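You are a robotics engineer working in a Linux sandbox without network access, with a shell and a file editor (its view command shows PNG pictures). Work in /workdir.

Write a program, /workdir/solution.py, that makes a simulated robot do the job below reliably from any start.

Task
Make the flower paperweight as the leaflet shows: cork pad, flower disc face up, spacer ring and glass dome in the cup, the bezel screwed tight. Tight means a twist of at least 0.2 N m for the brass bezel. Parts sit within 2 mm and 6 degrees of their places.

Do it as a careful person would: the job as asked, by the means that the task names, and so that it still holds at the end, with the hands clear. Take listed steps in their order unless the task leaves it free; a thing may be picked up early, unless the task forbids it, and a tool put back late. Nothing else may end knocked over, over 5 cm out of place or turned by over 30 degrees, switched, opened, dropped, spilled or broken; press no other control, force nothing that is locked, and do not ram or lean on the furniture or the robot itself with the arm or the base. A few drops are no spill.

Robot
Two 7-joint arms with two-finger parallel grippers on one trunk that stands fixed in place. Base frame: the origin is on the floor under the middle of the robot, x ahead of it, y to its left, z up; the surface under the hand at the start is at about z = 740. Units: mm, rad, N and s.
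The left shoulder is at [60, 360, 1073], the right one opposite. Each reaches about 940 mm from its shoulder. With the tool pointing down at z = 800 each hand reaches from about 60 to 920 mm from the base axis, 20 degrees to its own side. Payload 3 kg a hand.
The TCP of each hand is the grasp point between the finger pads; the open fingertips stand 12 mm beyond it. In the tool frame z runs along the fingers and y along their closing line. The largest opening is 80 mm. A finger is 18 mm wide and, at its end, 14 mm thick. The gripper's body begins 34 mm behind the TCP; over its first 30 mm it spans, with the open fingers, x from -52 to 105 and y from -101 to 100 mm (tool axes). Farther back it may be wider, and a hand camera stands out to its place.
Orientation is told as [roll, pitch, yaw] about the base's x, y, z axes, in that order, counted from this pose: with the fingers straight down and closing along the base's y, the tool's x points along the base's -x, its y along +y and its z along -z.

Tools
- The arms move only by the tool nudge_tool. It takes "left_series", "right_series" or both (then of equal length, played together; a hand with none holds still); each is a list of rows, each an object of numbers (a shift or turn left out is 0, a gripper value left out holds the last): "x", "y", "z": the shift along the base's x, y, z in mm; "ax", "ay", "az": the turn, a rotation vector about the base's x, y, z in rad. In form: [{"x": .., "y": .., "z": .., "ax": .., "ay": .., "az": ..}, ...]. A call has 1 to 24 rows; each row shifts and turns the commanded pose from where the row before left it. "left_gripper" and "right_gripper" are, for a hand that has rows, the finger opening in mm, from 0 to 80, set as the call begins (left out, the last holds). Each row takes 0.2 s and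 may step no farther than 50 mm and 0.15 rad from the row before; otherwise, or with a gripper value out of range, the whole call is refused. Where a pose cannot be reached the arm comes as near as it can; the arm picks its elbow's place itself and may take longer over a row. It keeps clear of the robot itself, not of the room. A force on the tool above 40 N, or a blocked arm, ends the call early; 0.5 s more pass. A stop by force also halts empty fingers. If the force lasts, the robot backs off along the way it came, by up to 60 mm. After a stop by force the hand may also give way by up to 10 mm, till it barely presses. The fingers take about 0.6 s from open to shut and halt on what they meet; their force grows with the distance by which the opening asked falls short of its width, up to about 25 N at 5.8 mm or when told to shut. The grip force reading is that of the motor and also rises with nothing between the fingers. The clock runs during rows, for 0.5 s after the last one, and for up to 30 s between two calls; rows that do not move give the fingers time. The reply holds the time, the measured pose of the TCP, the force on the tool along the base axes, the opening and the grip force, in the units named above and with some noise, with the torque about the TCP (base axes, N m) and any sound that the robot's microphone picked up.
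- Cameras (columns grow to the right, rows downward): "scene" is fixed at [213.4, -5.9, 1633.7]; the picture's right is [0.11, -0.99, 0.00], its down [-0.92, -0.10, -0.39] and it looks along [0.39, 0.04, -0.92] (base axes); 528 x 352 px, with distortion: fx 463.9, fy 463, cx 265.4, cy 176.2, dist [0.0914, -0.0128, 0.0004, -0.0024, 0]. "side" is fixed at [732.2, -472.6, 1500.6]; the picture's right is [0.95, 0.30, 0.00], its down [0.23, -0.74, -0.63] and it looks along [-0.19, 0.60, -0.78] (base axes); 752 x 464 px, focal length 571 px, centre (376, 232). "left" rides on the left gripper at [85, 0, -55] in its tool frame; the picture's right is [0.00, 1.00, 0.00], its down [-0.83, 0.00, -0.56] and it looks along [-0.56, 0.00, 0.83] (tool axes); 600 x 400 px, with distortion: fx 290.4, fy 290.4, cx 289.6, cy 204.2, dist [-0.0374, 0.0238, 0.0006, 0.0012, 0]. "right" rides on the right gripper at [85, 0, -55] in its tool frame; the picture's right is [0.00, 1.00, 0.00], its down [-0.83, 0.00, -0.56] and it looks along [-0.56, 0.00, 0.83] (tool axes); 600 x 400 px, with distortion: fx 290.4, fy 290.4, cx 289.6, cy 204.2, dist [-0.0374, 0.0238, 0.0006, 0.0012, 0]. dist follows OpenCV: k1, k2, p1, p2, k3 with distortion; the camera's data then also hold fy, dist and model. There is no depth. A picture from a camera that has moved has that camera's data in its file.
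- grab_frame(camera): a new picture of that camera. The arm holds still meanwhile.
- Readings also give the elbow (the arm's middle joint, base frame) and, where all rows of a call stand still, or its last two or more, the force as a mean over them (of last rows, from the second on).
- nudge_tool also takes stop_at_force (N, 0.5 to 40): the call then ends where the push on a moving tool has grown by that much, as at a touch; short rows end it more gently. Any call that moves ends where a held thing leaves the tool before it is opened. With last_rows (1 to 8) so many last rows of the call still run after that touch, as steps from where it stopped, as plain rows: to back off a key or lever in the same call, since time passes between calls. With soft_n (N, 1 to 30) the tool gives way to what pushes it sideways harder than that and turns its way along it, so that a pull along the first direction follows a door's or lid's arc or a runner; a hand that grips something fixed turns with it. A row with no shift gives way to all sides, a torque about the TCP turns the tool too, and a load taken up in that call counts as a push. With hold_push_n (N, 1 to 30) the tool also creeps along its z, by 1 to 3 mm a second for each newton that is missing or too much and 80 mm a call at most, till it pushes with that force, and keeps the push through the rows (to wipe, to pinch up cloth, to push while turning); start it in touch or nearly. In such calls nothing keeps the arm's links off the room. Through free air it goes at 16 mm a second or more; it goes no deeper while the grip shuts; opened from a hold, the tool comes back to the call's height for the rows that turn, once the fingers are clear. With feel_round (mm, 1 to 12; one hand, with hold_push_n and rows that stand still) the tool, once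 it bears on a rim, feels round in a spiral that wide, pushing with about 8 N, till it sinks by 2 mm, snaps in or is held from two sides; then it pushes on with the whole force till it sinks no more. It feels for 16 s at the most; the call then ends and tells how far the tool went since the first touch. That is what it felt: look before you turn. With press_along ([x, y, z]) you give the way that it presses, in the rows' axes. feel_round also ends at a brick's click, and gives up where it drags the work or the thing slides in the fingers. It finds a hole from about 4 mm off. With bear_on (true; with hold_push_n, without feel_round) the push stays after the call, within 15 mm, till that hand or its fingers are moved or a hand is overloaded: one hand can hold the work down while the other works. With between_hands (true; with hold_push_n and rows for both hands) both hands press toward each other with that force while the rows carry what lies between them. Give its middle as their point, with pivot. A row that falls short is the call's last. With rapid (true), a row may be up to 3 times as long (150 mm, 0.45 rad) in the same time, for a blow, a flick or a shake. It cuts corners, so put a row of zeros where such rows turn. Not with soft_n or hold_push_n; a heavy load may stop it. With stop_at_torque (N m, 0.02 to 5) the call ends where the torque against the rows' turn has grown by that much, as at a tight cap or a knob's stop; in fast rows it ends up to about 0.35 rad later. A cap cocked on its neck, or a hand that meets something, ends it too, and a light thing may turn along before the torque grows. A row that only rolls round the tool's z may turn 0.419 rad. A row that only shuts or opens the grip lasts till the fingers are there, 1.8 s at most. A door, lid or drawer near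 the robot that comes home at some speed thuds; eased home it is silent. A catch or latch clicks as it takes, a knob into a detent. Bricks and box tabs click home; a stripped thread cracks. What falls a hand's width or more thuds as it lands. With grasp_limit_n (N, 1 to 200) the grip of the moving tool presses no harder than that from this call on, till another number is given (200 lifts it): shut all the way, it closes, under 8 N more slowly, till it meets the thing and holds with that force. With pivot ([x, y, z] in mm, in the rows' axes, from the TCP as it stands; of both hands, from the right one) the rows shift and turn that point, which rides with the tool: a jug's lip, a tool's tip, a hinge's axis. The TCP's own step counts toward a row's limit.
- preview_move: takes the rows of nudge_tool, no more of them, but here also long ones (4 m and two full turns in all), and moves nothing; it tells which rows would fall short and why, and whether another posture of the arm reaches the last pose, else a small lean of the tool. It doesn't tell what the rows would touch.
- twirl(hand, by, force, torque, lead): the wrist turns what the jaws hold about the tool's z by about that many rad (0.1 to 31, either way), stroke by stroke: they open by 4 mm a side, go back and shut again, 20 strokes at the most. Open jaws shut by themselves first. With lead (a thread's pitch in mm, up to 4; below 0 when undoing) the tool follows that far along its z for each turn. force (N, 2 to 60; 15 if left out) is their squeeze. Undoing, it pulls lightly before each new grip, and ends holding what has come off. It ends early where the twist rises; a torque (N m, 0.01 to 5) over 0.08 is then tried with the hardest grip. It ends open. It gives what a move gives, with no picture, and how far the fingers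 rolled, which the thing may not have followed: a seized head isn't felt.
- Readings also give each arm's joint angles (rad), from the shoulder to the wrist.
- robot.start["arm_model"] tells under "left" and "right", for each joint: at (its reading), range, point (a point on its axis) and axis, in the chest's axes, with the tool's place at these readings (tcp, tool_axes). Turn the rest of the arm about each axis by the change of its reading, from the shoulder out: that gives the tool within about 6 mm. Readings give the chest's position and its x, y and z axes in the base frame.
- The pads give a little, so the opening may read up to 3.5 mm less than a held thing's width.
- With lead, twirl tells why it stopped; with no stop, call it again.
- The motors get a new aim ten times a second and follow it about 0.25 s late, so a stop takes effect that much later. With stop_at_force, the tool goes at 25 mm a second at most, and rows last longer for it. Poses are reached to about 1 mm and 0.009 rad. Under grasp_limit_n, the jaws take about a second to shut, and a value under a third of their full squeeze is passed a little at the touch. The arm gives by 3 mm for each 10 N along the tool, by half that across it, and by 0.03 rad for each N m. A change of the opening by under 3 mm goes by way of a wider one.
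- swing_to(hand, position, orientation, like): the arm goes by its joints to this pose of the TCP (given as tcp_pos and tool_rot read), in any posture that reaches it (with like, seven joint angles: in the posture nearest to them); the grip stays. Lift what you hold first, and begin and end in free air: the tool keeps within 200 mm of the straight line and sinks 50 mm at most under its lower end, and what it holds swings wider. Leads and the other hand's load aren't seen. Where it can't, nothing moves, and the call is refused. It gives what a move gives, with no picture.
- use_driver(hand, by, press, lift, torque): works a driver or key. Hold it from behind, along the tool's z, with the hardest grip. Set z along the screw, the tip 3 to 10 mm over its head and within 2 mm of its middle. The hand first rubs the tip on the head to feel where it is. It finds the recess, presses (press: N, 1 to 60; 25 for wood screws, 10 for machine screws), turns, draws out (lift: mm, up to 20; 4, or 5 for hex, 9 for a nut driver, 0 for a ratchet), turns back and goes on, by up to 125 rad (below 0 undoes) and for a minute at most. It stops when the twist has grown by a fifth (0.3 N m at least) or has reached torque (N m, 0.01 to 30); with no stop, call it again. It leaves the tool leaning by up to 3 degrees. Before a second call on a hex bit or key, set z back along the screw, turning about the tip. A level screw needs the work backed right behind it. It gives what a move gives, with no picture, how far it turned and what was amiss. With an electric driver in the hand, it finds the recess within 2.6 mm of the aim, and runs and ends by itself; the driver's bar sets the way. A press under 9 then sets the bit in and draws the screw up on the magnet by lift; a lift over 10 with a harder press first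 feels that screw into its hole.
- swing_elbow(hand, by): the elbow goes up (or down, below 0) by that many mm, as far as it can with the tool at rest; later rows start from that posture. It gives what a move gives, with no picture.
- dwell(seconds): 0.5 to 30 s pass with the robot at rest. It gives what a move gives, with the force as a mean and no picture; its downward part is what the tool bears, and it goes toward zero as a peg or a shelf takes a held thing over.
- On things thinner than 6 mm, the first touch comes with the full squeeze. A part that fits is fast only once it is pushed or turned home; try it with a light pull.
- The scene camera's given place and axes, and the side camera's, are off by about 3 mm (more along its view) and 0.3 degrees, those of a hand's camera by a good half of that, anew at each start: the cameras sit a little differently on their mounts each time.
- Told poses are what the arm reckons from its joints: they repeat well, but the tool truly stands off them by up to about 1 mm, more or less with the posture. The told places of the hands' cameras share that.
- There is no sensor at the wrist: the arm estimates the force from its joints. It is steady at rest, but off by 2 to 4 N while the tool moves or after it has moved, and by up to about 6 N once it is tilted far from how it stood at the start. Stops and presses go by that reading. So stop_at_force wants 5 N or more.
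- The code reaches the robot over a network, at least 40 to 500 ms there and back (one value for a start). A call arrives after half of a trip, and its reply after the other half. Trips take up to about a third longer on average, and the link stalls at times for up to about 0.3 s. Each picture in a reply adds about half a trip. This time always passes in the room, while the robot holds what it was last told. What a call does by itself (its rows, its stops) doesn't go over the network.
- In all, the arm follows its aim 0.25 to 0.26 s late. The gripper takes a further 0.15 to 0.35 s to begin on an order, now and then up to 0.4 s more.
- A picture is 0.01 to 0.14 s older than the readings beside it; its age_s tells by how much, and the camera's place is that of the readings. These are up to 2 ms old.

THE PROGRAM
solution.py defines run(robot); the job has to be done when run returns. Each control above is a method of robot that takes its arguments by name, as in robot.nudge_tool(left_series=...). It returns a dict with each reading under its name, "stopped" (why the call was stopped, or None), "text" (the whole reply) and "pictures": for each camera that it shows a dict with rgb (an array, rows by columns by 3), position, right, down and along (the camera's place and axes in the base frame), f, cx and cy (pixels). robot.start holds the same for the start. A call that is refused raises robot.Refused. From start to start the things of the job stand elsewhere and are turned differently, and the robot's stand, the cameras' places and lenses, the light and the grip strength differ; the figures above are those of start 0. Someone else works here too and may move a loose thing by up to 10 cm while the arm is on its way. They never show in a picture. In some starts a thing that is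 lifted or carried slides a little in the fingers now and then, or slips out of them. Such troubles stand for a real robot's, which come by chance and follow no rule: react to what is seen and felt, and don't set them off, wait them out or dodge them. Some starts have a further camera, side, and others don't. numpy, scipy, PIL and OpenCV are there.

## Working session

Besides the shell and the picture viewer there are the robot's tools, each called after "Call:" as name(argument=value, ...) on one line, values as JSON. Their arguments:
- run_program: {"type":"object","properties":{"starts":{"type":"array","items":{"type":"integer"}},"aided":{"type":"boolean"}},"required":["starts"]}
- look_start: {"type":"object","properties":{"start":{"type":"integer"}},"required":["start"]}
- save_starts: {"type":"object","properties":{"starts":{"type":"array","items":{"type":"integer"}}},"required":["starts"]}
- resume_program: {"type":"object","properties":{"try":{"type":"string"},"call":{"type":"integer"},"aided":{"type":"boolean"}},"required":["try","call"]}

Start 0 reads:
t: 0.0
left_tcp_pos: [630.0, 215.1, 1069.2]
left_tool_rot: [0.0, 0.0, 0.0]
left_ft_force: [0.0, 0.0, 0.0]
left_ft_torque: [0.0, 0.0, 0.0]
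left_width: 80.2
left_gripper_force: 0.0
left_joint angles: [0.15, 0.122, 0.103, 1.918, -0.014, 1.101, 0.26]
left_elbow: [177.9, 334.0, 1376.9]
right_tcp_pos: [537.6, -247.7, 1034.2]
right_tool_rot: [0.0, 0.002, 0.0]
right_ft_force: [0.0, 0.0, 0.0]
right_ft_torque: [0.0, 0.0, 0.0]
right_width: 80.2
right_gripper_force: 0.1
right_joint angles: [0.129, -0.127, 0.099, 2.316, 0.016, 0.953, 0.22]
right_elbow: [99.9, -347.0, 1397.0]
chest position: [0.0, 0.1, 1072.9]
chest axes: [[1.0, 0.0, 0.0], [0.0, 1.0, 0.0], [0.0, 0.0, 1.0]]
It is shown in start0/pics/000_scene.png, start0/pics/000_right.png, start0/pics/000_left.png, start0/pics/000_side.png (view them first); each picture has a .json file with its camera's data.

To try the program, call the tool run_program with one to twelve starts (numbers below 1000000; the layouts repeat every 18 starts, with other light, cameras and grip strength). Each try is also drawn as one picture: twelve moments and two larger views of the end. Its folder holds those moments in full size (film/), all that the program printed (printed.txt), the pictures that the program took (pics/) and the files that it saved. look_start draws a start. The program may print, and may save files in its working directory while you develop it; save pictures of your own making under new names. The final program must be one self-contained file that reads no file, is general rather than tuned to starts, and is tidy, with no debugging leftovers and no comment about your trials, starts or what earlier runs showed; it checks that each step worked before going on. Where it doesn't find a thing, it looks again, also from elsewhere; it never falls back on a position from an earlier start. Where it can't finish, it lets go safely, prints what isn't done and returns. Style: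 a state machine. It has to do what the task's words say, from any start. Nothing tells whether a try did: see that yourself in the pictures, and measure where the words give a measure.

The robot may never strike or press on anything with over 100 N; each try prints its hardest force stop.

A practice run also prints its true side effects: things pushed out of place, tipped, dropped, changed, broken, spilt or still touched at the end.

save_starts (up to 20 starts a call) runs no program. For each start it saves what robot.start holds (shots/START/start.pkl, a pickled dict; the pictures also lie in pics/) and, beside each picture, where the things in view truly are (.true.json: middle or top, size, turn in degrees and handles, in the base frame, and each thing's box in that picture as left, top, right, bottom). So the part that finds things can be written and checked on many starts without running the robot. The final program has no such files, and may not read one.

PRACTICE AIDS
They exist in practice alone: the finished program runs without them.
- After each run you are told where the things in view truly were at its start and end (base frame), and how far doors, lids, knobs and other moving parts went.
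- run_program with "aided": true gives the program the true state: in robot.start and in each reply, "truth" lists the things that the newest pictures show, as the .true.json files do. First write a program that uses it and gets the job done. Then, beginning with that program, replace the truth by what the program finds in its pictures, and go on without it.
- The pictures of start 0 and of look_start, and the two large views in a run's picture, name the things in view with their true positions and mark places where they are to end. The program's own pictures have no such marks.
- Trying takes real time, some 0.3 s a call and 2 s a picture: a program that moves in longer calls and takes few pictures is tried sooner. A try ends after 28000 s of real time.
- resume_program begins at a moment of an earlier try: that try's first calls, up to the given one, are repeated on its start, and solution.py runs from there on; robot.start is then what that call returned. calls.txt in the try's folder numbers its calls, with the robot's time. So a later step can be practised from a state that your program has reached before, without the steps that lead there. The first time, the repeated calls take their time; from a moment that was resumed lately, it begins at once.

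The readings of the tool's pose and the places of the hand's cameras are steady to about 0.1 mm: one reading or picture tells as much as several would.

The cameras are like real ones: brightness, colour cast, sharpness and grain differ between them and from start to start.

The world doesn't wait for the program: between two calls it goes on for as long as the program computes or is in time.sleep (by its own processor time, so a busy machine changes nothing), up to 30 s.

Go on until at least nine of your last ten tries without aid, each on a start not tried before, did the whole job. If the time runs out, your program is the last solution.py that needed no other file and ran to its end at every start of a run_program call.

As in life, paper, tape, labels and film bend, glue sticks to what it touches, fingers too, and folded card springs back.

```bash
cd /workdir; ls -laR . | head -60; cat start0/pics/*.json | head -300
```

```text
.:
total 16
drwxr-xr-x  4 agent agent 4096 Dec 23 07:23 .
drwxr-xr-x 22 root  root  4096 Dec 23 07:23 ..
drwxr-xr-x  2 agent agent 4096 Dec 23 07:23 pics
drwxr-xr-x  3 agent agent 4096 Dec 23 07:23 start0

./pics:
total 8
drwxr-xr-x 2 agent agent 4096 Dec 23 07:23 .
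drwxr-xr-x 4 agent agent 4096 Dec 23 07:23 ..

./start0:
total 12
drwxr-xr-x 3 agent agent 4096 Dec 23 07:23 .
drwxr-xr-x 4 agent agent 4096 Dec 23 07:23 ..
drwxr-xr-x 2 agent agent 4096 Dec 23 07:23 pics

./start0/pics:
total 1484
drwxr-xr-x 2 agent agent   4096 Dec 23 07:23 .
drwxr-xr-x 3 agent agent   4096 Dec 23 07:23 ..
-rw-r--r-- 1 agent agent    271 Jan  1  1970 000_left.json
-rw-r--r-- 1 agent agent 382458 Jan  1  1970 000_left.png
-rw-r--r-- 1 agent agent    271 Jan  1  1970 000_right.json
-rw-r--r-- 1 agent agent 350938 Jan  1  1970 000_right.png
-rw-r--r-- 1 agent agent    274 Jan  1  1970 000_scene.json
-rw-r--r-- 1 agent agent 291654 Jan  1  1970 000_scene.png
-rw-r--r-- 1 agent agent    195 Jan  1  1970 000_side.json
-rw-r--r-- 1 agent agent 460104 Jan  1  1970 000_side.png
{"position": [543.5, 214.7, 1125.9], "right": [0.0001, 1.0, 0.0007], "down": [0.8268, -0.0005, 0.5624], "along": [0.5624, 0.0005, -0.8268], "f": 290.4, "cx": 289.6, "cy": 204.2, "fy": 290.4, "dist": [-0.0374, 0.0238, 0.0006, 0.0012, 0], "model": "radial", "age_s": 0.028}{"position": [452.6, -249.0, 1089.4], "right": [0.0009, 1.0, 0.001], "down": [0.8275, -0.0012, 0.5614], "along": [0.5614, 0.0003, -0.8275], "f": 290.4, "cx": 289.6, "cy": 204.2, "fy": 290.4, "dist": [-0.0374, 0.0238, 0.0006, 0.0012, 0], "model": "radial", "age_s": 0.023}{"position": [213.4, -5.9, 1633.7], "right": [0.1081, -0.9941, 0.0], "down": [-0.9152, -0.0995, -0.3905], "along": [0.3882, 0.0422, -0.9206], "f": 463.9, "cx": 265.4, "cy": 176.2, "fy": 463.0, "dist": [0.0914, -0.0128, 0.0004, -0.0024, 0], "model": "radial", "age_s": 0.068}{"position": [732.2, -472.6, 1500.6], "right": [0.9546, 0.298, 0.0], "down": [0.2323, -0.7442, -0.6263], "along": [-0.1866, 0.5978, -0.7796], "f": 571.4, "cx": 376.0, "cy": 232.0, "age_s":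 0.046}
```

View /workdir/start0/pics/000_scene.png

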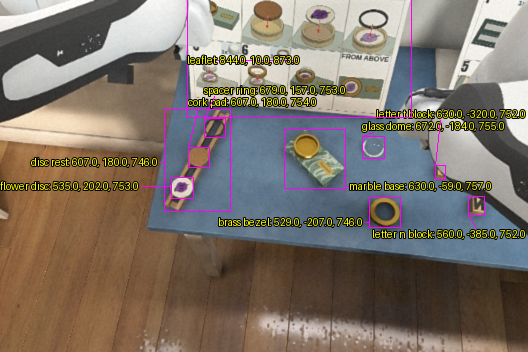

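View /workdir/start0/pics/000_side.png

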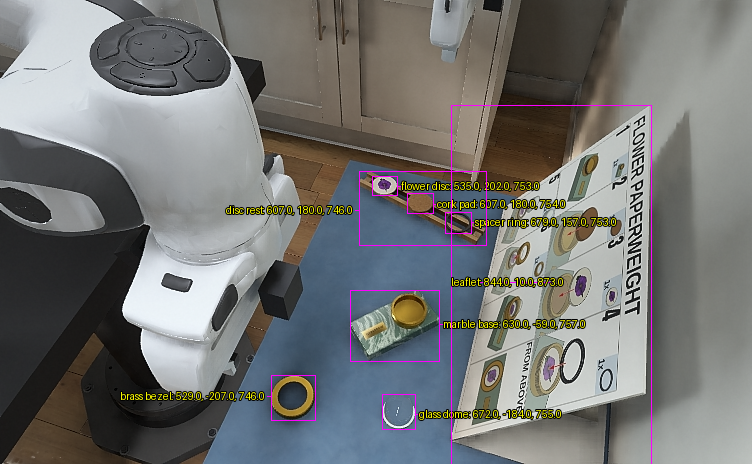

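View /workdir/start0/pics/000_left.png

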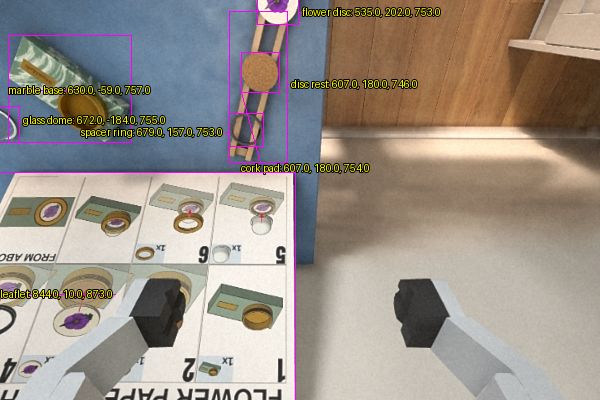

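View /workdir/start0/pics/000_right.png

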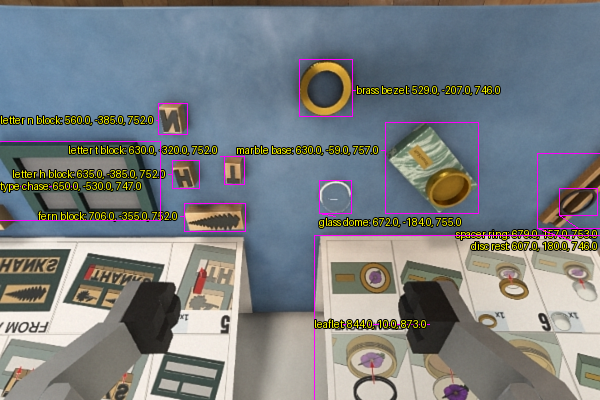

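Call:
save_starts(starts=[0,1,2,3,4,5,6,7,8,9,10,11,12,13,14,15,16,17])

```text
shots/0: start.pkl, pics/000_scene.true.json, pics/000_right.true.json, pics/000_left.true.json, pics/000_side.true.json
shots/1: start.pkl, pics/000_scene.true.json, pics/000_right.true.json, pics/000_left.true.json, pics/000_side.true.json
shots/2: start.pkl, pics/000_scene.true.json, pics/000_right.true.json, pics/000_left.true.json, pics/000_side.true.json
shots/3: start.pkl, pics/000_scene.true.json, pics/000_right.true.json, pics/000_left.true.json, pics/000_side.true.json
shots/4: start.pkl, pics/000_scene.true.json, pics/000_right.true.json, pics/000_left.true.json, pics/000_side.true.json
shots/5: start.pkl, pics/000_scene.true.json, pics/000_right.true.json, pics/000_left.true.json, pics/000_side.true.json
shots/6: start.pkl, pics/000_scene.true.json, pics/000_right.true.json, pics/000_left.true.json, pics/000_side.true.json
shots/7: start.pkl, pics/000_scene.true.json, pics/000_right.true.json, pics/000_left.true.json, pics/000_side.true.json
shots/8: start.pkl, pics/000_scene.true.json, pics/000_right.true.json, pics/000_left.true.json, pics/000_side.true.json
shots/9: start.pkl, pics/000_scene.true.json, pics/000_right.true.json, pics/000_left.true.json, pics/000_side.true.json
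shots/10: start.pkl, pics/000_scene.true.json, pics/000_right.true.json, pics/000_left.true.json, pics/000_side.true.json
shots/11: start.pkl, pics/000_scene.true.json, pics/000_right.true.json, pics/000_left.true.json, pics/000_side.true.json
shots/12: start.pkl, pics/000_scene.true.json, pics/000_right.true.json, pics/000_left.true.json, pics/000_side.true.json
shots/13: start.pkl, pics/000_scene.true.json, pics/000_right.true.json, pics/000_left.true.json, pics/000_side.true.json
shots/14: start.pkl, pics/000_scene.true.json, pics/000_right.true.json, pics/000_left.true.json, pics/000_side.true.json
shots/15: start.pkl, pics/000_scene.true.json, pics/000_right.true.json, pics/000_left.true.json, pics/000_side.true.json
shots/16: start.pkl, pics/000_scene.true.json, pics/000_right.true.json, pics/000_left.true.json, pics/000_side.true.json
shots/17: start.pkl, pics/000_scene.true.json, pics/000_right.true.json, pics/000_left.true.json, pics/000_side.true.json
```

```bash
cd /workdir; nproc; free -g; python3 -c "import cv2,numpy,scipy,sys;print(cv2.__version__,numpy.__version__,scipy.__version__,sys.version)"; pip list 2>/dev/null | head -50
```

```text
2
               total        used        free      shared  buff/cache   available
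Mem:               3           0           3           0           0           3
Swap:              0           0           0
4.12.0 2.3.5 1.16.1 3.13.15 (main, Aug  5 2026, 12:25:43) [GCC 15.3.0]
```

```bash
cd /workdir; ls shots/0 shots/0/pics; python3 -m json.tool shots/0/pics/000_scene.true.json | tr -d ' \n' | sed 's/},{/},\n{/g'; echo; python3 -c "
import pickle
s=pickle.load(open('shots/0/start.pkl','rb'))
for k,v in s.items():
    if k=='pictures':
        for c,p in v.items(): print(c,{a:(b if a!='rgb' else b.shape) for a,b in p.items()})
    else: print(k,':',v)
"
```

```text
shots/0:
pics
start.pkl

shots/0/pics:
000_left.json
000_left.png
000_left.true.json
000_right.json
000_right.png
000_right.true.json
000_scene.json
000_scene.png
000_scene.true.json
000_side.json
000_side.png
000_side.true.json
{"time_s":0.0,"things":[{"name":"marblebase","centre":[630.0,-59.0,757.0],"size":[120.0,60.0,35.0],"yaw":-133.0,"tilt":0,"foot_top_z":[740.0,775.0],"box":[284,129,345,188]},
{"name":"corkpad","centre":[607.0,180.0,754.0],"size":[44.0,44.0,5.0],"yaw":-107.0,"tilt":0,"foot_top_z":[752.0,757.0],"box":[188,147,209,167]},
{"name":"flowerdisc","centre":[535.0,202.0,753.0],"size":[44.0,44.0,2.0],"yaw":-107.0,"tilt":0,"foot_top_z":[752.0,754.0],"box":[171,177,193,198]},
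{"name":"spacerring","centre":[679.0,157.0,753.0],"size":[44.0,44.0,3.0],"yaw":-107.0,"tilt":0,"foot_top_z":[752.0,755.0],"box":[204,118,225,137]},
{"name":"glassdome","centre":[672.0,-184.0,755.0],"size":[44.0,44.0,30.0],"yaw":-8.0,"tilt":0,"foot_top_z":[740.0,770.0],"box":[362,136,384,158]},
{"name":"brassbezel","centre":[529.0,-207.0,746.0],"size":[59.0,59.0,12.0],"yaw":-144.0,"tilt":0,"foot_top_z":[740.0,751.0],"box":[369,197,400,227]},
{"name":"lettertblock","centre":[630.0,-320.0,752.0],"size":[20.0,30.0,23.0],"yaw":-93.0,"tilt":0,"foot_top_z":[740.0,763.0],"box":[435,165,445,179]},
{"name":"letternblock","centre":[560.0,-385.0,752.0],"size":[22.0,30.0,23.0],"yaw":-92.0,"tilt":0,"foot_top_z":[740.0,763.0],"box":[468,196,484,215]},
{"name":"discrest","centre":[607.0,180.0,746.0],"size":[32.0,240.0,12.0],"yaw":-107.0,"tilt":0,"foot_top_z":[740.0,752.0],"box":[164,109,230,211]},
{"name":"letterhblock","centre":[635.0,-385.0,752.0],"size":[21.0,30.0,23.0],"yaw":-86.0,"tilt":0,"foot_top_z":[740.0,763.0]},
{"name":"fernblock","centre":[706.0,-355.0,752.0],"size":[80.0,32.0,23.0],"yaw":-88.0,"tilt":0,"foot_top_z":[740.0,763.0]},
{"name":"leaflet","centre":[844.0,10.0,873.0],"size":[420.0,193.0,265.0],"yaw":-90.0,"tilt":0,"foot_top_z":[740.0,1005.0],"box":[187,-2,411,117]},
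{"name":"typechase","centre":[650.0,-530.0,747.0],"size":[175.0,116.0,15.0],"yaw":-90.0,"tilt":0,"foot_top_z":[740.0,755.0]}]}
stopped : None
text : t: 0.0
left_tcp_pos: [630.0, 215.1, 1069.2]
left_tool_rot: [0.0, 0.0, 0.0]
left_ft_force: [0.0, 0.0, 0.0]
left_ft_torque: [0.0, 0.0, 0.0]
left_width: 80.2
left_gripper_force: 0.0
left_joint angles: [0.15, 0.122, 0.103, 1.918, -0.014, 1.101, 0.26]
left_elbow: [177.9, 334.0, 1376.9]
right_tcp_pos: [537.6, -247.7, 1034.2]
right_tool_rot: [0.0, 0.002, 0.0]
right_ft_force: [0.0, 0.0, 0.0]
right_ft_torque: [0.0, 0.0, 0.0]
right_width: 80.2
right_gripper_force: 0.1
right_joint angles: [0.129, -0.127, 0.099, 2.316, 0.016, 0.953, 0.22]
right_elbow: [99.9, -347.0, 1397.0]
chest position: [0.0, 0.1, 1072.9]
chest axes: [[1.0, 0.0, 0.0], [0.0, 1.0, 0.0], [0.0, 0.0, 1.0]]
t : 0.0
left_tcp_pos : [630.0, 215.1, 1069.2]
left_tool_rot : [0.0, 0.0, 0.0]
left_ft_force : [0.0, 0.0, 0.0]
left_ft_torque : [0.0, 0.0, 0.0]
left_width : 80.2
left_gripper_force : 0.0
left_joint angles : [0.15, 0.122, 0.103, 1.918, -0.014, 1.101, 0.26]
left_elbow : [177.9, 334.0, 1376.9]
right_tcp_pos : [537.6, -247.7, 1034.2]
right_tool_rot : [0.0, 0.002, 0.0]
right_ft_force : [0.0, 0.0, 0.0]
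right_ft_torque : [0.0, 0.0, 0.0]
right_width : 80.2
right_gripper_force : 0.1
right_joint angles : [0.129, -0.127, 0.099, 2.316, 0.016, 0.953, 0.22]
right_elbow : [99.9, -347.0, 1397.0]
chest position : [0.0, 0.1, 1072.9]
chest axes : [[1.0, 0.0, 0.0], [0.0, 1.0, 0.0], [0.0, 0.0, 1.0]]
scene {'position': array([ 213.4,   -5.9, 1633.7]), 'right': array([ 0.1081, -0.9941,  0.    ]), 'down': array([-0.9152, -0.0995, -0.3905]), 'along': array([ 0.3882,  0.0422, -0.9206]), 'f': 463.9, 'cx': 265.4, 'cy': 176.2, 'fy': 463.0, 'dist': array([ 0.0914, -0.0128,  0.0004, -0.0024,  0.    ]), 'model': 'radial', 'age_s': 0.068, 'rgb': (352, 528, 3)}
right {'position': array([ 452.6, -249. , 1089.4]), 'right': array([9.e-04, 1.e+00, 1.e-03]), 'down': array([ 0.8275, -0.0012,  0.5614]), 'along': array([ 5.614e-01,  3.000e-04, -8.275e-01]), 'f': 290.4, 'cx': 289.6, 'cy': 204.2, 'fy': 290.4, 'dist': array([-0.0374,  0.0238,  0.0006,  0.0012,  0.    ]), 'model': 'radial', 'age_s': 0.023, 'rgb': (400, 600, 3)}
left {'position': array([ 543.5,  214.7, 1125.9]), 'right': array([1.e-04, 1.e+00, 7.e-04]), 'down': array([ 8.268e-01, -5.000e-04,  5.624e-01]), 'along': array([ 5.624e-01,  5.000e-04, -8.268e-01]), 'f': 290.4, 'cx': 289.6, 'cy': 204.2, 'fy': 290.4, 'dist': array([-0.0374,  0.0238,  0.0006,  0.0012,  0.    ]), 'model': 'radial', 'age_s': 0.028, 'rgb': (400, 600, 3)}
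side {'position': array([ 732.2, -472.6, 1500.6]), 'right': array([0.9546, 0.298 , 0.    ]), 'down': array([ 0.2323, -0.7442, -0.6263]), 'along': array([-0.1866,  0.5978, -0.7796]), 'f': 571.4, 'cx': 376.0, 'cy': 232.0, 'age_s': 0.046, 'rgb': (464, 752, 3)}
arm_model : {'left': {'at': [0.14992, 0.12287, 0.10332, 1.91847, -0.01379, 1.10078, 0.25918], 'range': [[-2.86234, 2.86234], [-1.72788, 1.72788], [-2.86234, 2.86234], [0.10472, 3.03687], [-2.86234, 2.86234], [-0.57596, 3.12414], [-3.64774, 2.07694]], 'point': [[60.0, 360.0, 0.0], [60.0, 360.0, 0.0], [98.3, 354.2, 313.6], [177.5, 333.6, 303.6], [544.9, 237.6, 203.3], [544.9, 237.6, 203.3], [630.0, 215.0, 96.3]], 'axis': [[0.0, 0.0, -1.0], [0.1494, 0.9888, 0.0], [-0.1212, 0.0183, -0.9925], [0.2498, 0.9682, -0.0126], [-0.8619, 0.2283, 0.4527], [0.2559, 0.9667, -0.0003], [-0.0001, 0.0003, 1.0]], 'slides': [False, False, False, False, False, False, False], 'tcp': [630.0, 215.0, -3.7], 'tool_axes': [[-1.0, -0.0005, -0.0001], [-0.0005, 1.0, -0.0003], [0.0001, -0.0003, -1.0]]}, 'right': {'at': [0.12881, -0.12654, 0.09983, 2.31588, 0.01571, 0.9526, 0.21956], 'range': [[-2.86234, 2.86234], [-1.72788, 1.72788], [-2.86234, 2.86234], [0.10472, 3.03687], [-2.86234, 2.86234], [-0.57596, 3.12414], [-3.64774, 2.07694]], 'point': [[60.0, -360.0, 0.0], [60.0, -360.0, 0.0], [20.4, -365.1, 313.5], [100.1, -346.5, 323.8], [451.8, -266.9, 168.2], [451.8, -266.9, 168.2], [537.6, -247.8, 61.1]], 'axis': [[0.0, 0.0, 1.0], [-0.1285, 0.9917, 0.0], [-0.1252, -0.0162, 0.992], [-0.2259, 0.9741, -0.0126], [0.7949, 0.1769, -0.5803], [-0.2171, 0.9762, 0.0002], [-0.001, 0.0, -1.0]], 'slides': [False, False, False, False, False, False, False], 'tcp': [537.5, -247.8, -38.9], 'tool_axes': [[-1.0, 0.0008, 0.001], [0.0008, 1.0, 0.0], [-0.001, 0.0, -1.0]]}}
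```

```bash
cd /workdir; cat > summ.py <<'E'
import pickle,json,glob,numpy as np,cv2
for s in range(18):
    st=pickle.load(open(f'shots/{s}/start.pkl','rb'))
    th={}
    for f in glob.glob(f'shots/{s}/pics/*.true.json'):
        for t in json.load(open(f))['things']: th[t['name']]=t
    print('==',s,list(st['pictures']),st['left_tcp_pos'],st['left_tool_rot'],st['right_tcp_pos'],st['right_tool_rot'],st['chest position'])
    for n,t in th.items():
        print('   ',n,t['centre'],t['size'],t['yaw'],t['tilt'],t['foot_top_z'])
E
python3 summ.py > summ.txt; grep -E "==|marble|cork|flower|spacer|glass|bezel|rest|leaflet" summ.txt
```

```text
== 0 ['scene', 'right', 'left', 'side'] [630.0, 215.1, 1069.2] [0.0, 0.0, 0.0] [537.6, -247.7, 1034.2] [0.0, 0.002, 0.0] [0.0, 0.1, 1072.9]
    marble base [630.0, -59.0, 757.0] [120.0, 60.0, 35.0] -133.0 0 [740.0, 775.0]
    cork pad [607.0, 180.0, 754.0] [44.0, 44.0, 5.0] -107.0 0 [752.0, 757.0]
    flower disc [535.0, 202.0, 753.0] [44.0, 44.0, 2.0] -107.0 0 [752.0, 754.0]
    spacer ring [679.0, 157.0, 753.0] [44.0, 44.0, 3.0] -107.0 0 [752.0, 755.0]
    glass dome [672.0, -184.0, 755.0] [44.0, 44.0, 30.0] -8.0 0 [740.0, 770.0]
    brass bezel [529.0, -207.0, 746.0] [59.0, 59.0, 12.0] -144.0 0 [740.0, 751.0]
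    disc rest [607.0, 180.0, 746.0] [32.0, 240.0, 12.0] -107.0 0 [740.0, 752.0]
    leaflet [844.0, 10.0, 873.0] [420.0, 193.0, 265.0] -90.0 0 [740.0, 1005.0]
== 1 ['scene', 'right', 'left', 'side'] [534.7, 249.9, 1046.8] [0.0, 0.0, -0.002] [495.2, -204.1, 995.6] [0.0, 0.0, 0.0] [0.0, 0.0, 1073.0]
    marble base [686.0, -65.0, 757.0] [120.0, 60.0, 35.0] 175.0 0 [740.0, 775.0]
    cork pad [660.0, 58.0, 754.0] [44.0, 44.0, 5.0] -111.0 0 [752.0, 757.0]
    flower disc [590.0, 85.0, 753.0] [44.0, 44.0, 2.0] -111.0 0 [752.0, 754.0]
    spacer ring [730.0, 32.0, 753.0] [44.0, 44.0, 3.0] -111.0 0 [752.0, 755.0]
    glass dome [564.0, -88.0, 755.0] [44.0, 44.0, 30.0] 74.0 0 [740.0, 770.0]
    brass bezel [605.0, -230.0, 746.0] [59.0, 59.0, 12.0] 56.0 0 [740.0, 751.0]
    disc rest [660.0, 58.0, 746.0] [32.0, 240.0, 12.0] -111.0 0 [740.0, 752.0]
== 2 ['scene', 'right', 'left', 'side'] [497.4, 198.8, 1027.5] [0.0, 0.0, -0.002] [548.3, -186.3, 1018.2] [0.0, 0.0, 0.002] [0.0, -0.2, 1072.9]
    marble base [592.0, 38.0, 757.0] [120.0, 60.0, 35.0] 11.0 0 [740.0, 775.0]
    cork pad [600.0, 159.0, 754.0] [44.0, 44.0, 5.0] -85.0 0 [752.0, 757.0]
    flower disc [525.0, 152.0, 753.0] [44.0, 44.0, 2.0] -85.0 0 [752.0, 754.0]
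    spacer ring [675.0, 166.0, 753.0] [44.0, 44.0, 3.0] -85.0 0 [752.0, 755.0]
    glass dome [684.0, -122.0, 755.0] [44.0, 44.0, 30.0] -74.0 0 [740.0, 770.0]
    brass bezel [582.0, -97.0, 746.0] [59.0, 59.0, 12.0] 55.0 0 [740.0, 751.0]
    disc rest [600.0, 159.0, 746.0] [32.0, 240.0, 12.0] -85.0 0 [740.0, 752.0]
    leaflet [844.0, -40.0, 873.0] [420.0, 193.0, 265.0] -90.0 0 [740.0, 1005.0]
== 3 ['scene', 'right', 'left', 'side'] [559.9, 240.4, 982.6] [0.0, -0.002, 0.0] [650.2, -196.6, 1066.4] [0.0, 0.0, 0.0] [0.1, -0.2, 1073.0]
    marble base [673.0, 39.0, 757.0] [120.0, 60.0, 35.0] -141.0 0 [740.0, 775.0]
    cork pad [710.0, 194.0, 754.0] [44.0, 44.0, 5.0] -92.0 0 [752.0, 757.0]
    flower disc [635.0, 197.0, 753.0] [44.0, 44.0, 2.0] -92.0 0 [752.0, 754.0]
    spacer ring [785.0, 192.0, 753.0] [44.0, 44.0, 3.0] -92.0 0 [752.0, 755.0]
    glass dome [665.0, -194.0, 755.0] [44.0, 44.0, 30.0] -140.0 0 [740.0, 770.0]
    brass bezel [643.0, -101.0, 746.0] [59.0, 59.0, 12.0] 55.0 0 [740.0, 751.0]
    disc rest [710.0, 194.0, 746.0] [32.0, 240.0, 12.0] -92.0 0 [740.0, 752.0]
    leaflet [948.0, 73.0, 873.0] [420.0, 193.0, 265.0] -90.0 0 [740.0, 1005.0]
== 4 ['scene', 'right', 'left', 'side'] [553.8, 197.8, 1047.5] [-0.002, 0.0, 0.0] [492.0, -185.6, 1074.6] [0.0, 0.0, 0.0] [-0.1, 0.0, 1072.8]
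    marble base [788.0, -12.0, 757.0] [120.0, 60.0, 35.0] -33.0 0 [740.0, 775.0]
    cork pad [757.0, 136.0, 754.0] [44.0, 44.0, 5.0] -89.0 0 [752.0, 757.0]
    flower disc [682.0, 134.0, 753.0] [44.0, 44.0, 2.0] -89.0 0 [752.0, 754.0]
    spacer ring [832.0, 137.0, 753.0] [44.0, 44.0, 3.0] -89.0 0 [752.0, 755.0]
    glass dome [801.0, -251.0, 755.0] [44.0, 44.0, 30.0] 62.0 0 [740.0, 770.0]
    brass bezel [687.0, -216.0, 746.0] [59.0, 59.0, 12.0] 35.0 0 [740.0, 751.0]
    disc rest [757.0, 136.0, 746.0] [32.0, 240.0, 12.0] -89.0 0 [740.0, 752.0]
== 5 ['scene', 'right', 'left', 'side'] [574.7, 255.8, 1037.4] [-0.002, 0.002, 0.004] [575.9, -273.0, 1013.4] [0.0, 0.0, 0.0] [0.0, -0.1, 1072.9]
    marble base [602.0, 0.0, 757.0] [120.0, 60.0, 35.0] 174.0 0 [740.0, 775.0]
    cork pad [624.0, 156.0, 754.0] [44.0, 44.0, 5.0] -120.0 0 [752.0, 757.0]
    flower disc [559.0, 193.0, 753.0] [44.0, 44.0, 2.0] -120.0 0 [752.0, 754.0]
    spacer ring [690.0, 118.0, 753.0] [44.0, 44.0, 3.0] -120.0 0 [752.0, 755.0]
    glass dome [699.0, -99.0, 755.0] [44.0, 44.0, 30.0] 175.0 0 [740.0, 770.0]
    brass bezel [599.0, -238.0, 746.0] [59.0, 59.0, 12.0] 139.0 0 [740.0, 751.0]
    disc rest [624.0, 156.0, 746.0] [32.0, 240.0, 12.0] -120.0 0 [740.0, 752.0]
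    leaflet [844.0, 10.0, 873.0] [420.0, 193.0, 265.0] -90.0 0 [740.0, 1005.0]
== 6 ['scene', 'right', 'left', 'side'] [606.1, 300.0, 1044.9] [0.0, 0.0, 0.0] [644.1, -187.9, 985.3] [0.0, 0.0, -0.002] [0.1, -0.2, 1073.0]
    marble base [640.0, -26.0, 757.0] [120.0, 60.0, 35.0] 53.0 0 [740.0, 775.0]
    cork pad [603.0, 225.0, 754.0] [44.0, 44.0, 5.0] -103.0 0 [752.0, 757.0]
    flower disc [530.0, 243.0, 753.0] [44.0, 44.0, 2.0] -103.0 0 [752.0, 754.0]
    spacer ring [675.0, 208.0, 753.0] [44.0, 44.0, 3.0] -103.0 0 [752.0, 755.0]
    glass dome [527.0, 113.0, 755.0] [44.0, 44.0, 30.0] -100.0 0 [740.0, 770.0]
    brass bezel [514.0, -54.0, 746.0] [59.0, 59.0, 12.0] 132.0 0 [740.0, 751.0]
    disc rest [603.0, 225.0, 746.0] [32.0, 240.0, 12.0] -103.0 0 [740.0, 752.0]
    leaflet [847.0, -480.0, 873.0] [420.0, 193.0, 265.0] -90.0 0 [740.0, 1005.0]
== 7 ['scene', 'right', 'left', 'side'] [557.4, 244.4, 1054.0] [0.0, 0.0, 0.0] [613.0, -195.5, 1021.7] [0.0, 0.0, 0.0] [-0.0, -0.0, 1073.0]
    marble base [607.0, 10.0, 757.0] [120.0, 60.0, 35.0] 32.0 0 [740.0, 775.0]
    cork pad [642.0, 161.0, 754.0] [44.0, 44.0, 5.0] -89.0 0 [752.0, 757.0]
    flower disc [567.0, 160.0, 753.0] [44.0, 44.0, 2.0] -89.0 0 [752.0, 754.0]
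    spacer ring [717.0, 162.0, 753.0] [44.0, 44.0, 3.0] -89.0 0 [752.0, 755.0]
    glass dome [723.0, -98.0, 755.0] [44.0, 44.0, 30.0] 12.0 0 [740.0, 770.0]
    brass bezel [694.0, -225.0, 746.0] [59.0, 59.0, 12.0] 153.0 0 [740.0, 751.0]
    disc rest [642.0, 161.0, 746.0] [32.0, 240.0, 12.0] -89.0 0 [740.0, 752.0]
    leaflet [894.0, 10.0, 873.0] [420.0, 193.0, 265.0] -90.0 0 [740.0, 1005.0]
== 8 ['scene', 'right', 'left', 'side'] [484.4, 302.2, 1067.3] [0.0, 0.0, -0.004] [644.0, -173.0, 984.2] [0.0, 0.0, 0.0] [0.0, -0.1, 1073.0]
    marble base [696.0, 112.0, 757.0] [120.0, 60.0, 35.0] -129.0 0 [740.0, 775.0]
    cork pad [716.0, 252.0, 754.0] [44.0, 44.0, 5.0] -76.0 0 [752.0, 757.0]
    flower disc [643.0, 234.0, 753.0] [44.0, 44.0, 2.0] -76.0 0 [752.0, 754.0]
    spacer ring [788.0, 271.0, 753.0] [44.0, 44.0, 3.0] -76.0 0 [752.0, 755.0]
    glass dome [763.0, -44.0, 755.0] [44.0, 44.0, 30.0] 77.0 0 [740.0, 770.0]
    brass bezel [642.0, -18.0, 746.0] [59.0, 59.0, 12.0] -141.0 0 [740.0, 751.0]
    disc rest [716.0, 252.0, 746.0] [32.0, 240.0, 12.0] -76.0 0 [740.0, 752.0]
    leaflet [947.0, 102.0, 873.0] [420.0, 193.0, 265.0] -90.0 0 [740.0, 1005.0]
== 9 ['scene', 'right', 'left', 'side'] [590.1, 320.6, 1051.2] [0.0, 0.0, 0.0] [526.3, -174.1, 1066.9] [0.0, 0.0, 0.0] [0.0, -0.1, 1073.1]
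    marble base [633.0, 8.0, 757.0] [120.0, 60.0, 35.0] -133.0 0 [740.0, 775.0]
    cork pad [647.0, 174.0, 754.0] [44.0, 44.0, 5.0] -88.0 0 [752.0, 757.0]
    flower disc [572.0, 171.0, 753.0] [44.0, 44.0, 2.0] -88.0 0 [752.0, 754.0]
    spacer ring [722.0, 176.0, 753.0] [44.0, 44.0, 3.0] -88.0 0 [752.0, 755.0]
    glass dome [748.0, -139.0, 755.0] [44.0, 44.0, 30.0] -77.0 0 [740.0, 770.0]
    brass bezel [579.0, -184.0, 746.0] [59.0, 59.0, 12.0] -72.0 0 [740.0, 751.0]
    disc rest [647.0, 174.0, 746.0] [32.0, 240.0, 12.0] -88.0 0 [740.0, 752.0]
== 10 ['scene', 'right', 'left', 'side'] [493.3, 265.4, 1007.8] [0.0, 0.0, 0.0] [526.5, -209.1, 1056.0] [0.0, 0.0, 0.002] [-0.1, -0.0, 1072.9]
    marble base [773.0, -24.0, 757.0] [120.0, 60.0, 35.0] -93.0 0 [740.0, 775.0]
    cork pad [705.0, 193.0, 754.0] [44.0, 44.0, 5.0] -74.0 0 [752.0, 757.0]
    flower disc [633.0, 172.0, 753.0] [44.0, 44.0, 2.0] -74.0 0 [752.0, 754.0]
    spacer ring [777.0, 214.0, 753.0] [44.0, 44.0, 3.0] -74.0 0 [752.0, 755.0]
    glass dome [629.0, 48.0, 755.0] [44.0, 44.0, 30.0] -71.0 0 [740.0, 770.0]
    brass bezel [745.0, -141.0, 746.0] [59.0, 59.0, 12.0] 66.0 0 [740.0, 751.0]
    disc rest [705.0, 193.0, 746.0] [32.0, 240.0, 12.0] -74.0 0 [740.0, 752.0]
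== 11 ['scene', 'right', 'left', 'side'] [486.6, 187.7, 1055.2] [0.0, 0.0, 0.002] [530.1, -259.8, 1059.4] [0.0, 0.002, 0.01] [-0.1, -0.0, 1073.1]
    marble base [718.0, -118.0, 757.0] [120.0, 60.0, 35.0] -144.0 0 [740.0, 775.0]
    cork pad [712.0, 200.0, 754.0] [44.0, 44.0, 5.0] -76.0 0 [752.0, 757.0]
    flower disc [639.0, 182.0, 753.0] [44.0, 44.0, 2.0] -76.0 0 [752.0, 754.0]
    spacer ring [785.0, 218.0, 753.0] [44.0, 44.0, 3.0] -76.0 0 [752.0, 755.0]
    glass dome [729.0, 13.0, 755.0] [44.0, 44.0, 30.0] -114.0 0 [740.0, 770.0]
    brass bezel [629.0, 77.0, 746.0] [59.0, 59.0, 12.0] 137.0 0 [740.0, 751.0]
    disc rest [712.0, 200.0, 746.0] [32.0, 240.0, 12.0] -76.0 0 [740.0, 752.0]
== 12 ['scene', 'right', 'left', 'side'] [611.6, 159.2, 1028.7] [0.002, -0.004, -0.003] [546.7, -408.4, 1070.9] [0.0, 0.0, 0.0] [-0.0, 0.1, 1072.9]
    marble base [579.0, -271.0, 757.0] [120.0, 60.0, 35.0] -7.0 0 [740.0, 775.0]
    cork pad [621.0, 63.0, 754.0] [44.0, 44.0, 5.0] -69.0 0 [752.0, 757.0]
    flower disc [550.0, 37.0, 753.0] [44.0, 44.0, 2.0] -69.0 0 [752.0, 754.0]
    spacer ring [691.0, 89.0, 753.0] [44.0, 44.0, 3.0] -69.0 0 [752.0, 755.0]
    glass dome [607.0, -68.0, 755.0] [44.0, 44.0, 30.0] 48.0 0 [740.0, 770.0]
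    brass bezel [513.0, -143.0, 746.0] [59.0, 59.0, 12.0] -126.0 0 [740.0, 751.0]
    disc rest [621.0, 63.0, 746.0] [32.0, 240.0, 12.0] -69.0 0 [740.0, 752.0]
    leaflet [847.0, -580.0, 873.0] [420.0, 193.0, 265.0] -90.0 0 [740.0, 1005.0]
== 13 ['scene', 'right', 'left', 'side'] [530.0, 147.8, 1034.0] [0.0, 0.0, -0.002] [525.6, -310.8, 1078.6] [0.0, 0.0, 0.0] [0.2, -0.0, 1073.0]
    marble base [573.0, -43.0, 757.0] [120.0, 60.0, 35.0] 143.0 0 [740.0, 775.0]
    cork pad [596.0, 140.0, 754.0] [44.0, 44.0, 5.0] -62.0 0 [752.0, 757.0]
    flower disc [530.0, 104.0, 753.0] [44.0, 44.0, 2.0] -62.0 0 [752.0, 754.0]
    spacer ring [662.0, 176.0, 753.0] [44.0, 44.0, 3.0] -62.0 0 [752.0, 755.0]
    glass dome [503.0, -194.0, 755.0] [44.0, 44.0, 30.0] -147.0 0 [740.0, 770.0]
    brass bezel [699.0, -215.0, 746.0] [59.0, 59.0, 12.0] -96.0 0 [740.0, 751.0]
    disc rest [596.0, 140.0, 746.0] [32.0, 240.0, 12.0] -62.0 0 [740.0, 752.0]
    leaflet [844.0, 10.0, 873.0] [420.0, 193.0, 265.0] -90.0 0 [740.0, 1005.0]
== 14 ['scene', 'right', 'left', 'side'] [673.1, 173.8, 993.8] [0.0, 0.0, 0.0] [442.7, -263.8, 983.5] [0.0, 0.0, 0.0] [0.1, 0.2, 1073.0]
    marble base [757.0, -105.0, 757.0] [120.0, 60.0, 35.0] -62.0 0 [740.0, 775.0]
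    cork pad [769.0, 71.0, 754.0] [44.0, 44.0, 5.0] -73.0 0 [752.0, 757.0]
    flower disc [697.0, 49.0, 753.0] [44.0, 44.0, 2.0] -73.0 0 [752.0, 754.0]
    spacer ring [840.0, 93.0, 753.0] [44.0, 44.0, 3.0] -73.0 0 [752.0, 755.0]
    glass dome [710.0, -251.0, 755.0] [44.0, 44.0, 30.0] -34.0 0 [740.0, 770.0]
    brass bezel [640.0, -125.0, 746.0] [59.0, 59.0, 12.0] 45.0 0 [740.0, 751.0]
    disc rest [769.0, 71.0, 746.0] [32.0, 240.0, 12.0] -73.0 0 [740.0, 752.0]
    leaflet [994.0, -40.0, 873.0] [420.0, 193.0, 265.0] -90.0 0 [740.0, 1005.0]
== 15 ['scene', 'right', 'left', 'side'] [546.1, 158.1, 1080.0] [0.0, 0.0, 0.0] [559.1, -340.0, 991.8] [0.0, 0.0, 0.0] [-0.0, -0.0, 1072.9]
    marble base [676.0, -198.0, 757.0] [120.0, 60.0, 35.0] -67.0 0 [740.0, 775.0]
    cork pad [650.0, 190.0, 754.0] [44.0, 44.0, 5.0] -98.0 0 [752.0, 757.0]
    flower disc [575.0, 200.0, 753.0] [44.0, 44.0, 2.0] -98.0 0 [752.0, 754.0]
    spacer ring [724.0, 179.0, 753.0] [44.0, 44.0, 3.0] -98.0 0 [752.0, 755.0]
    glass dome [691.0, -64.0, 755.0] [44.0, 44.0, 30.0] -122.0 0 [740.0, 770.0]
    brass bezel [567.0, 80.0, 746.0] [59.0, 59.0, 12.0] 137.0 0 [740.0, 751.0]
    disc rest [650.0, 190.0, 746.0] [32.0, 240.0, 12.0] -98.0 0 [740.0, 752.0]
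    leaflet [897.0, -530.0, 873.0] [420.0, 193.0, 265.0] -90.0 0 [740.0, 1005.0]
== 16 ['scene', 'right', 'left', 'side'] [483.0, 256.0, 1009.0] [0.001, 0.002, -0.002] [563.0, -155.2, 1043.7] [0.0, 0.0, -0.002] [-0.0, 0.1, 1073.1]
    marble base [747.0, 90.0, 757.0] [120.0, 60.0, 35.0] 101.0 0 [740.0, 775.0]
    cork pad [760.0, 229.0, 754.0] [44.0, 44.0, 5.0] -96.0 0 [752.0, 757.0]
    flower disc [686.0, 236.0, 753.0] [44.0, 44.0, 2.0] -96.0 0 [752.0, 754.0]
    spacer ring [835.0, 221.0, 753.0] [44.0, 44.0, 3.0] -96.0 0 [752.0, 755.0]
    glass dome [840.0, -110.0, 755.0] [44.0, 44.0, 30.0] 62.0 0 [740.0, 770.0]
    brass bezel [693.0, -32.0, 746.0] [59.0, 59.0, 12.0] -140.0 0 [740.0, 751.0]
    disc rest [760.0, 229.0, 746.0] [32.0, 240.0, 12.0] -96.0 0 [740.0, 752.0]
== 17 ['scene', 'right', 'left', 'side'] [611.8, 338.8, 1058.9] [0.0, 0.0, 0.0] [545.1, -197.9, 1083.2] [-0.002, 0.002, 0.002] [-0.2, -0.1, 1073.1]
    marble base [586.0, 67.0, 757.0] [120.0, 60.0, 35.0] -106.0 0 [740.0, 775.0]
    cork pad [670.0, 218.0, 754.0] [44.0, 44.0, 5.0] -72.0 0 [752.0, 757.0]
    flower disc [598.0, 195.0, 753.0] [44.0, 44.0, 2.0] -72.0 0 [752.0, 754.0]
    spacer ring [741.0, 241.0, 753.0] [44.0, 44.0, 3.0] -72.0 0 [752.0, 755.0]
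    glass dome [663.0, -132.0, 755.0] [44.0, 44.0, 30.0] -137.0 0 [740.0, 770.0]
    brass bezel [556.0, -122.0, 746.0] [59.0, 59.0, 12.0] 170.0 0 [740.0, 751.0]
    disc rest [670.0, 218.0, 746.0] [32.0, 240.0, 12.0] -72.0 0 [740.0, 752.0]
```

```bash
cd /workdir; cat > mont.py <<'E'
import pickle,numpy as np,cv2
ims=[pickle.load(open(f'shots/{s}/start.pkl','rb'))['pictures']['scene']['rgb'][:,:,::-1] for s in range(18)]
print([i.shape for i in ims])
ims=[cv2.resize(i,(528,352)) for i in ims]
for k in range(2):
    cv2.imwrite(f'pics/scenes{k}.png',np.vstack([np.hstack(ims[9*k+3*r:9*k+3*r+3]) for r in range(3)]))
E
python3 mont.py
```

```text
[(352, 528, 3), (352, 528, 3), (352, 528, 3), (352, 528, 3), (352, 528, 3), (352, 528, 3), (352, 528, 3), (352, 528, 3), (352, 528, 3), (352, 528, 3), (352, 528, 3), (352, 528, 3), (352, 528, 3), (352, 528, 3), (352, 528, 3), (352, 528, 3), (352, 528, 3), (352, 528, 3)]
```

View /workdir/pics/scenes0.png

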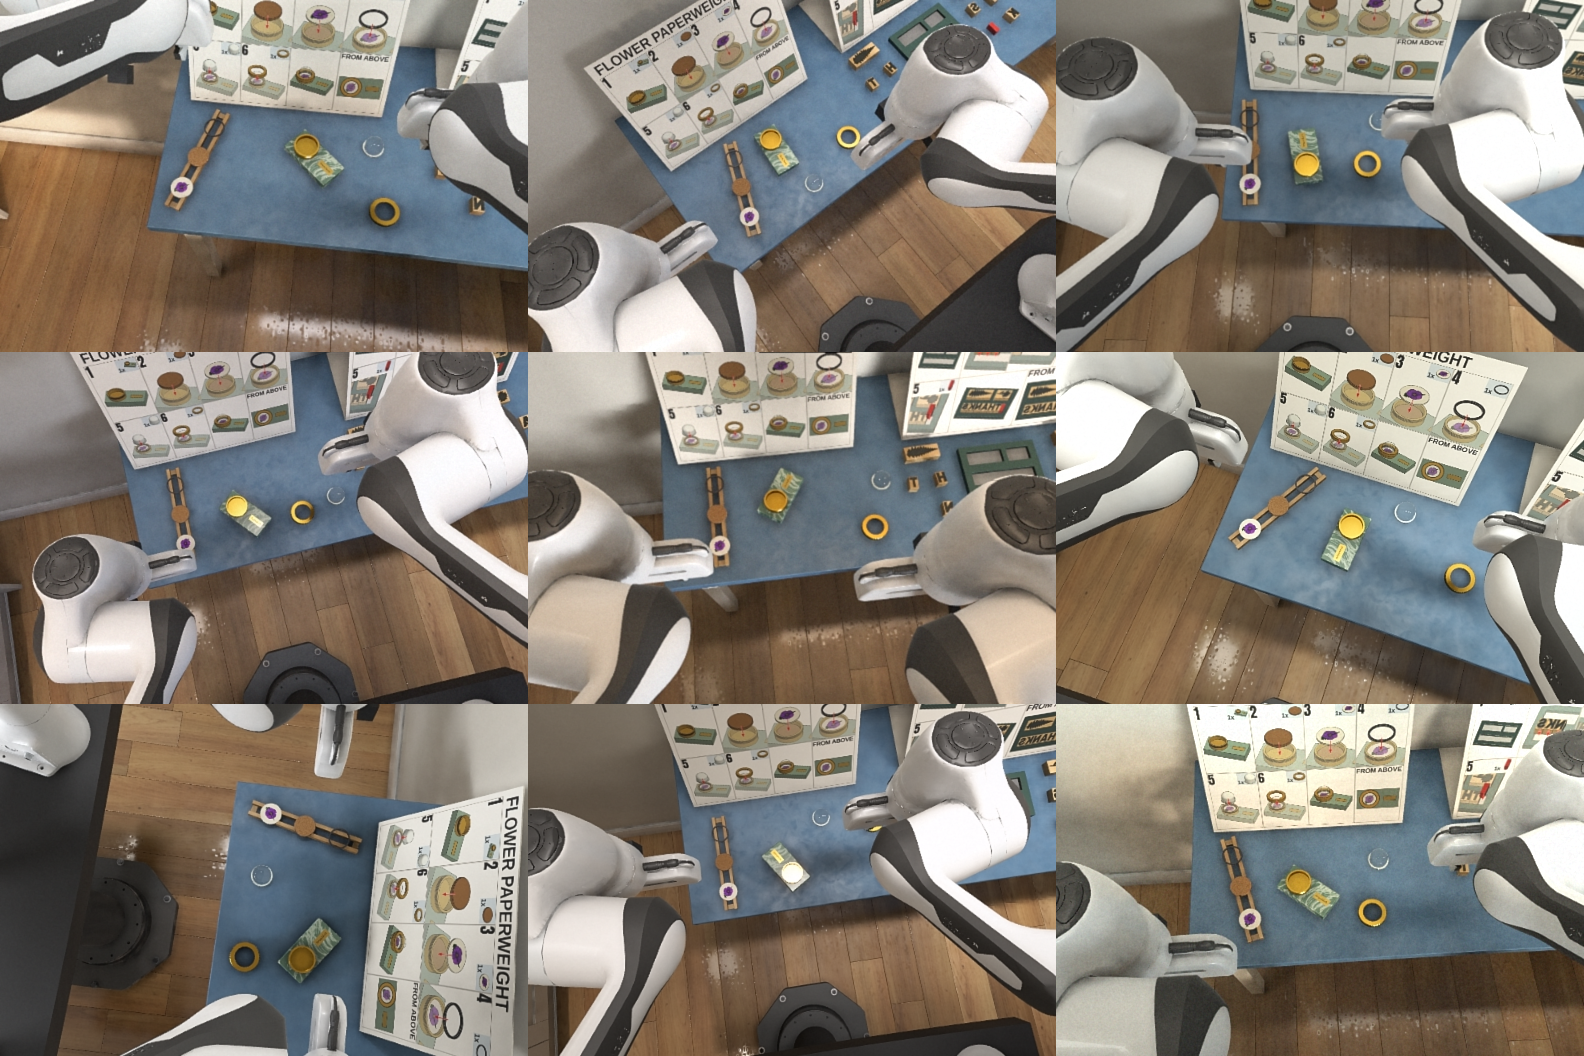

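View /workdir/pics/scenes1.png

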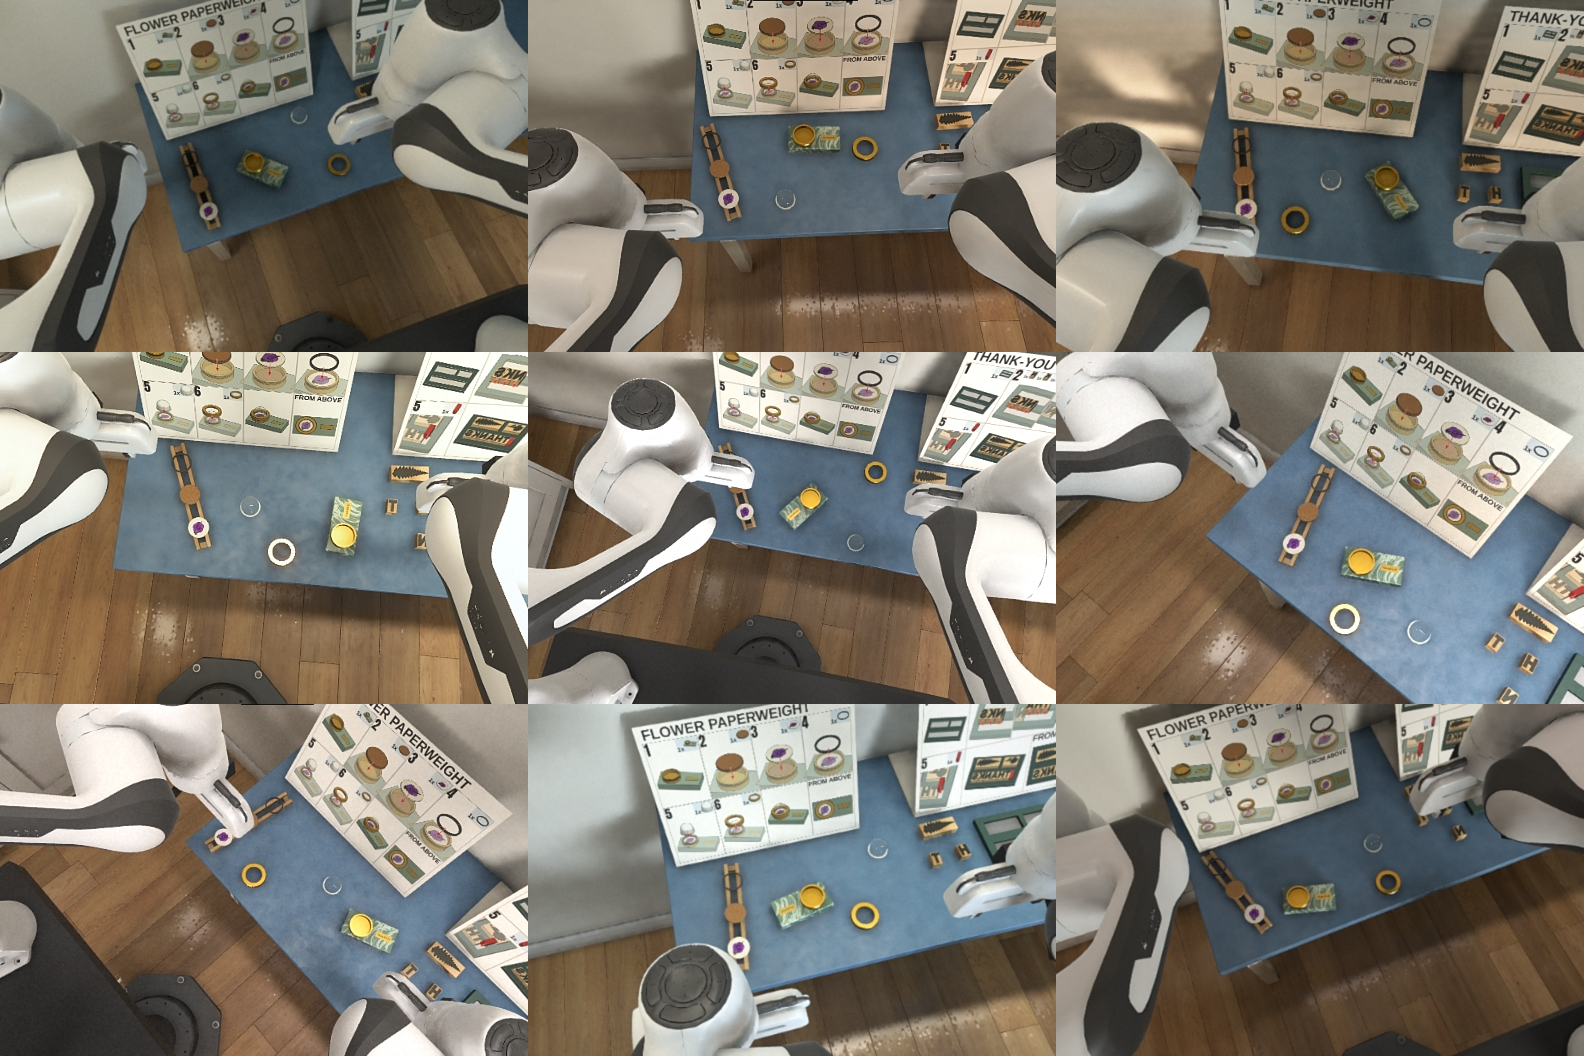

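```bash
cd /workdir; cat > solution.py <<'E'
import numpy as np, pickle
from scipy.spatial.transform import Rotation as Rot
def pose(r,h): return np.array(r[h+'_tcp_pos']), Rot.from_euler('xyz',r[h+'_tool_rot'])
def run(robot):
    last=[robot.start]
    def go(h,p,rpy,**k):
        p0,R0=pose(last[0],h)
        d=np.array(p)-p0; w=(Rot.from_euler('xyz',rpy)*R0.inv()).as_rotvec()
        n=int(max(1,np.ceil(np.linalg.norm(d)/40),np.ceil(np.linalg.norm(w)/.14)))
        row=dict(zip(['x','y','z','ax','ay','az'],map(float,np.r_[d,w]/n)))
        last[0]=robot.nudge_tool(**{h+'_series':[row]*n},**k)
        print(last[0]['text'], list(last[0]['pictures']))
    def snap(h):
        r=robot.grab_frame(camera=h); print(r['text'],list(r.keys()))
    go('right',[500,-450,1050],[0,0,0])
    go('left',[640,10,960],[0,-0.5,0]); snap('left')
    go('left',[700,90,960],[0,-0.3,0]); snap('left')
    go('left',[700,-70,960],[0,-0.3,0]); snap('left')
    go('left',[640,-45,900],[0,0,0])
    go('left',[640,-45,830],[0,0,0]); snap('left')
    go('left',[640,-45,830],[0,0.55,0]); snap('left')
    go('left',[607,180,850],[0,0,0]); snap('left')
    go('left',[607,180,790],[0,0,0]); snap('left')
    go('left',[535,202,790],[0,0,0]); snap('left')
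    go('left',[679,157,790],[0,0,0]); snap('left')
    go('left',[550,300,1000],[0,0,0])
    go('right',[529,-207,900],[0,0,0]); snap('right')
    go('right',[529,-207,790],[0,0,0]); snap('right')
    go('right',[672,-184,820],[0,0,0]); snap('right')
    go('right',[620,-184,820],[0,-0.3,0]); snap('right')
E
```

```text
(no output)
```

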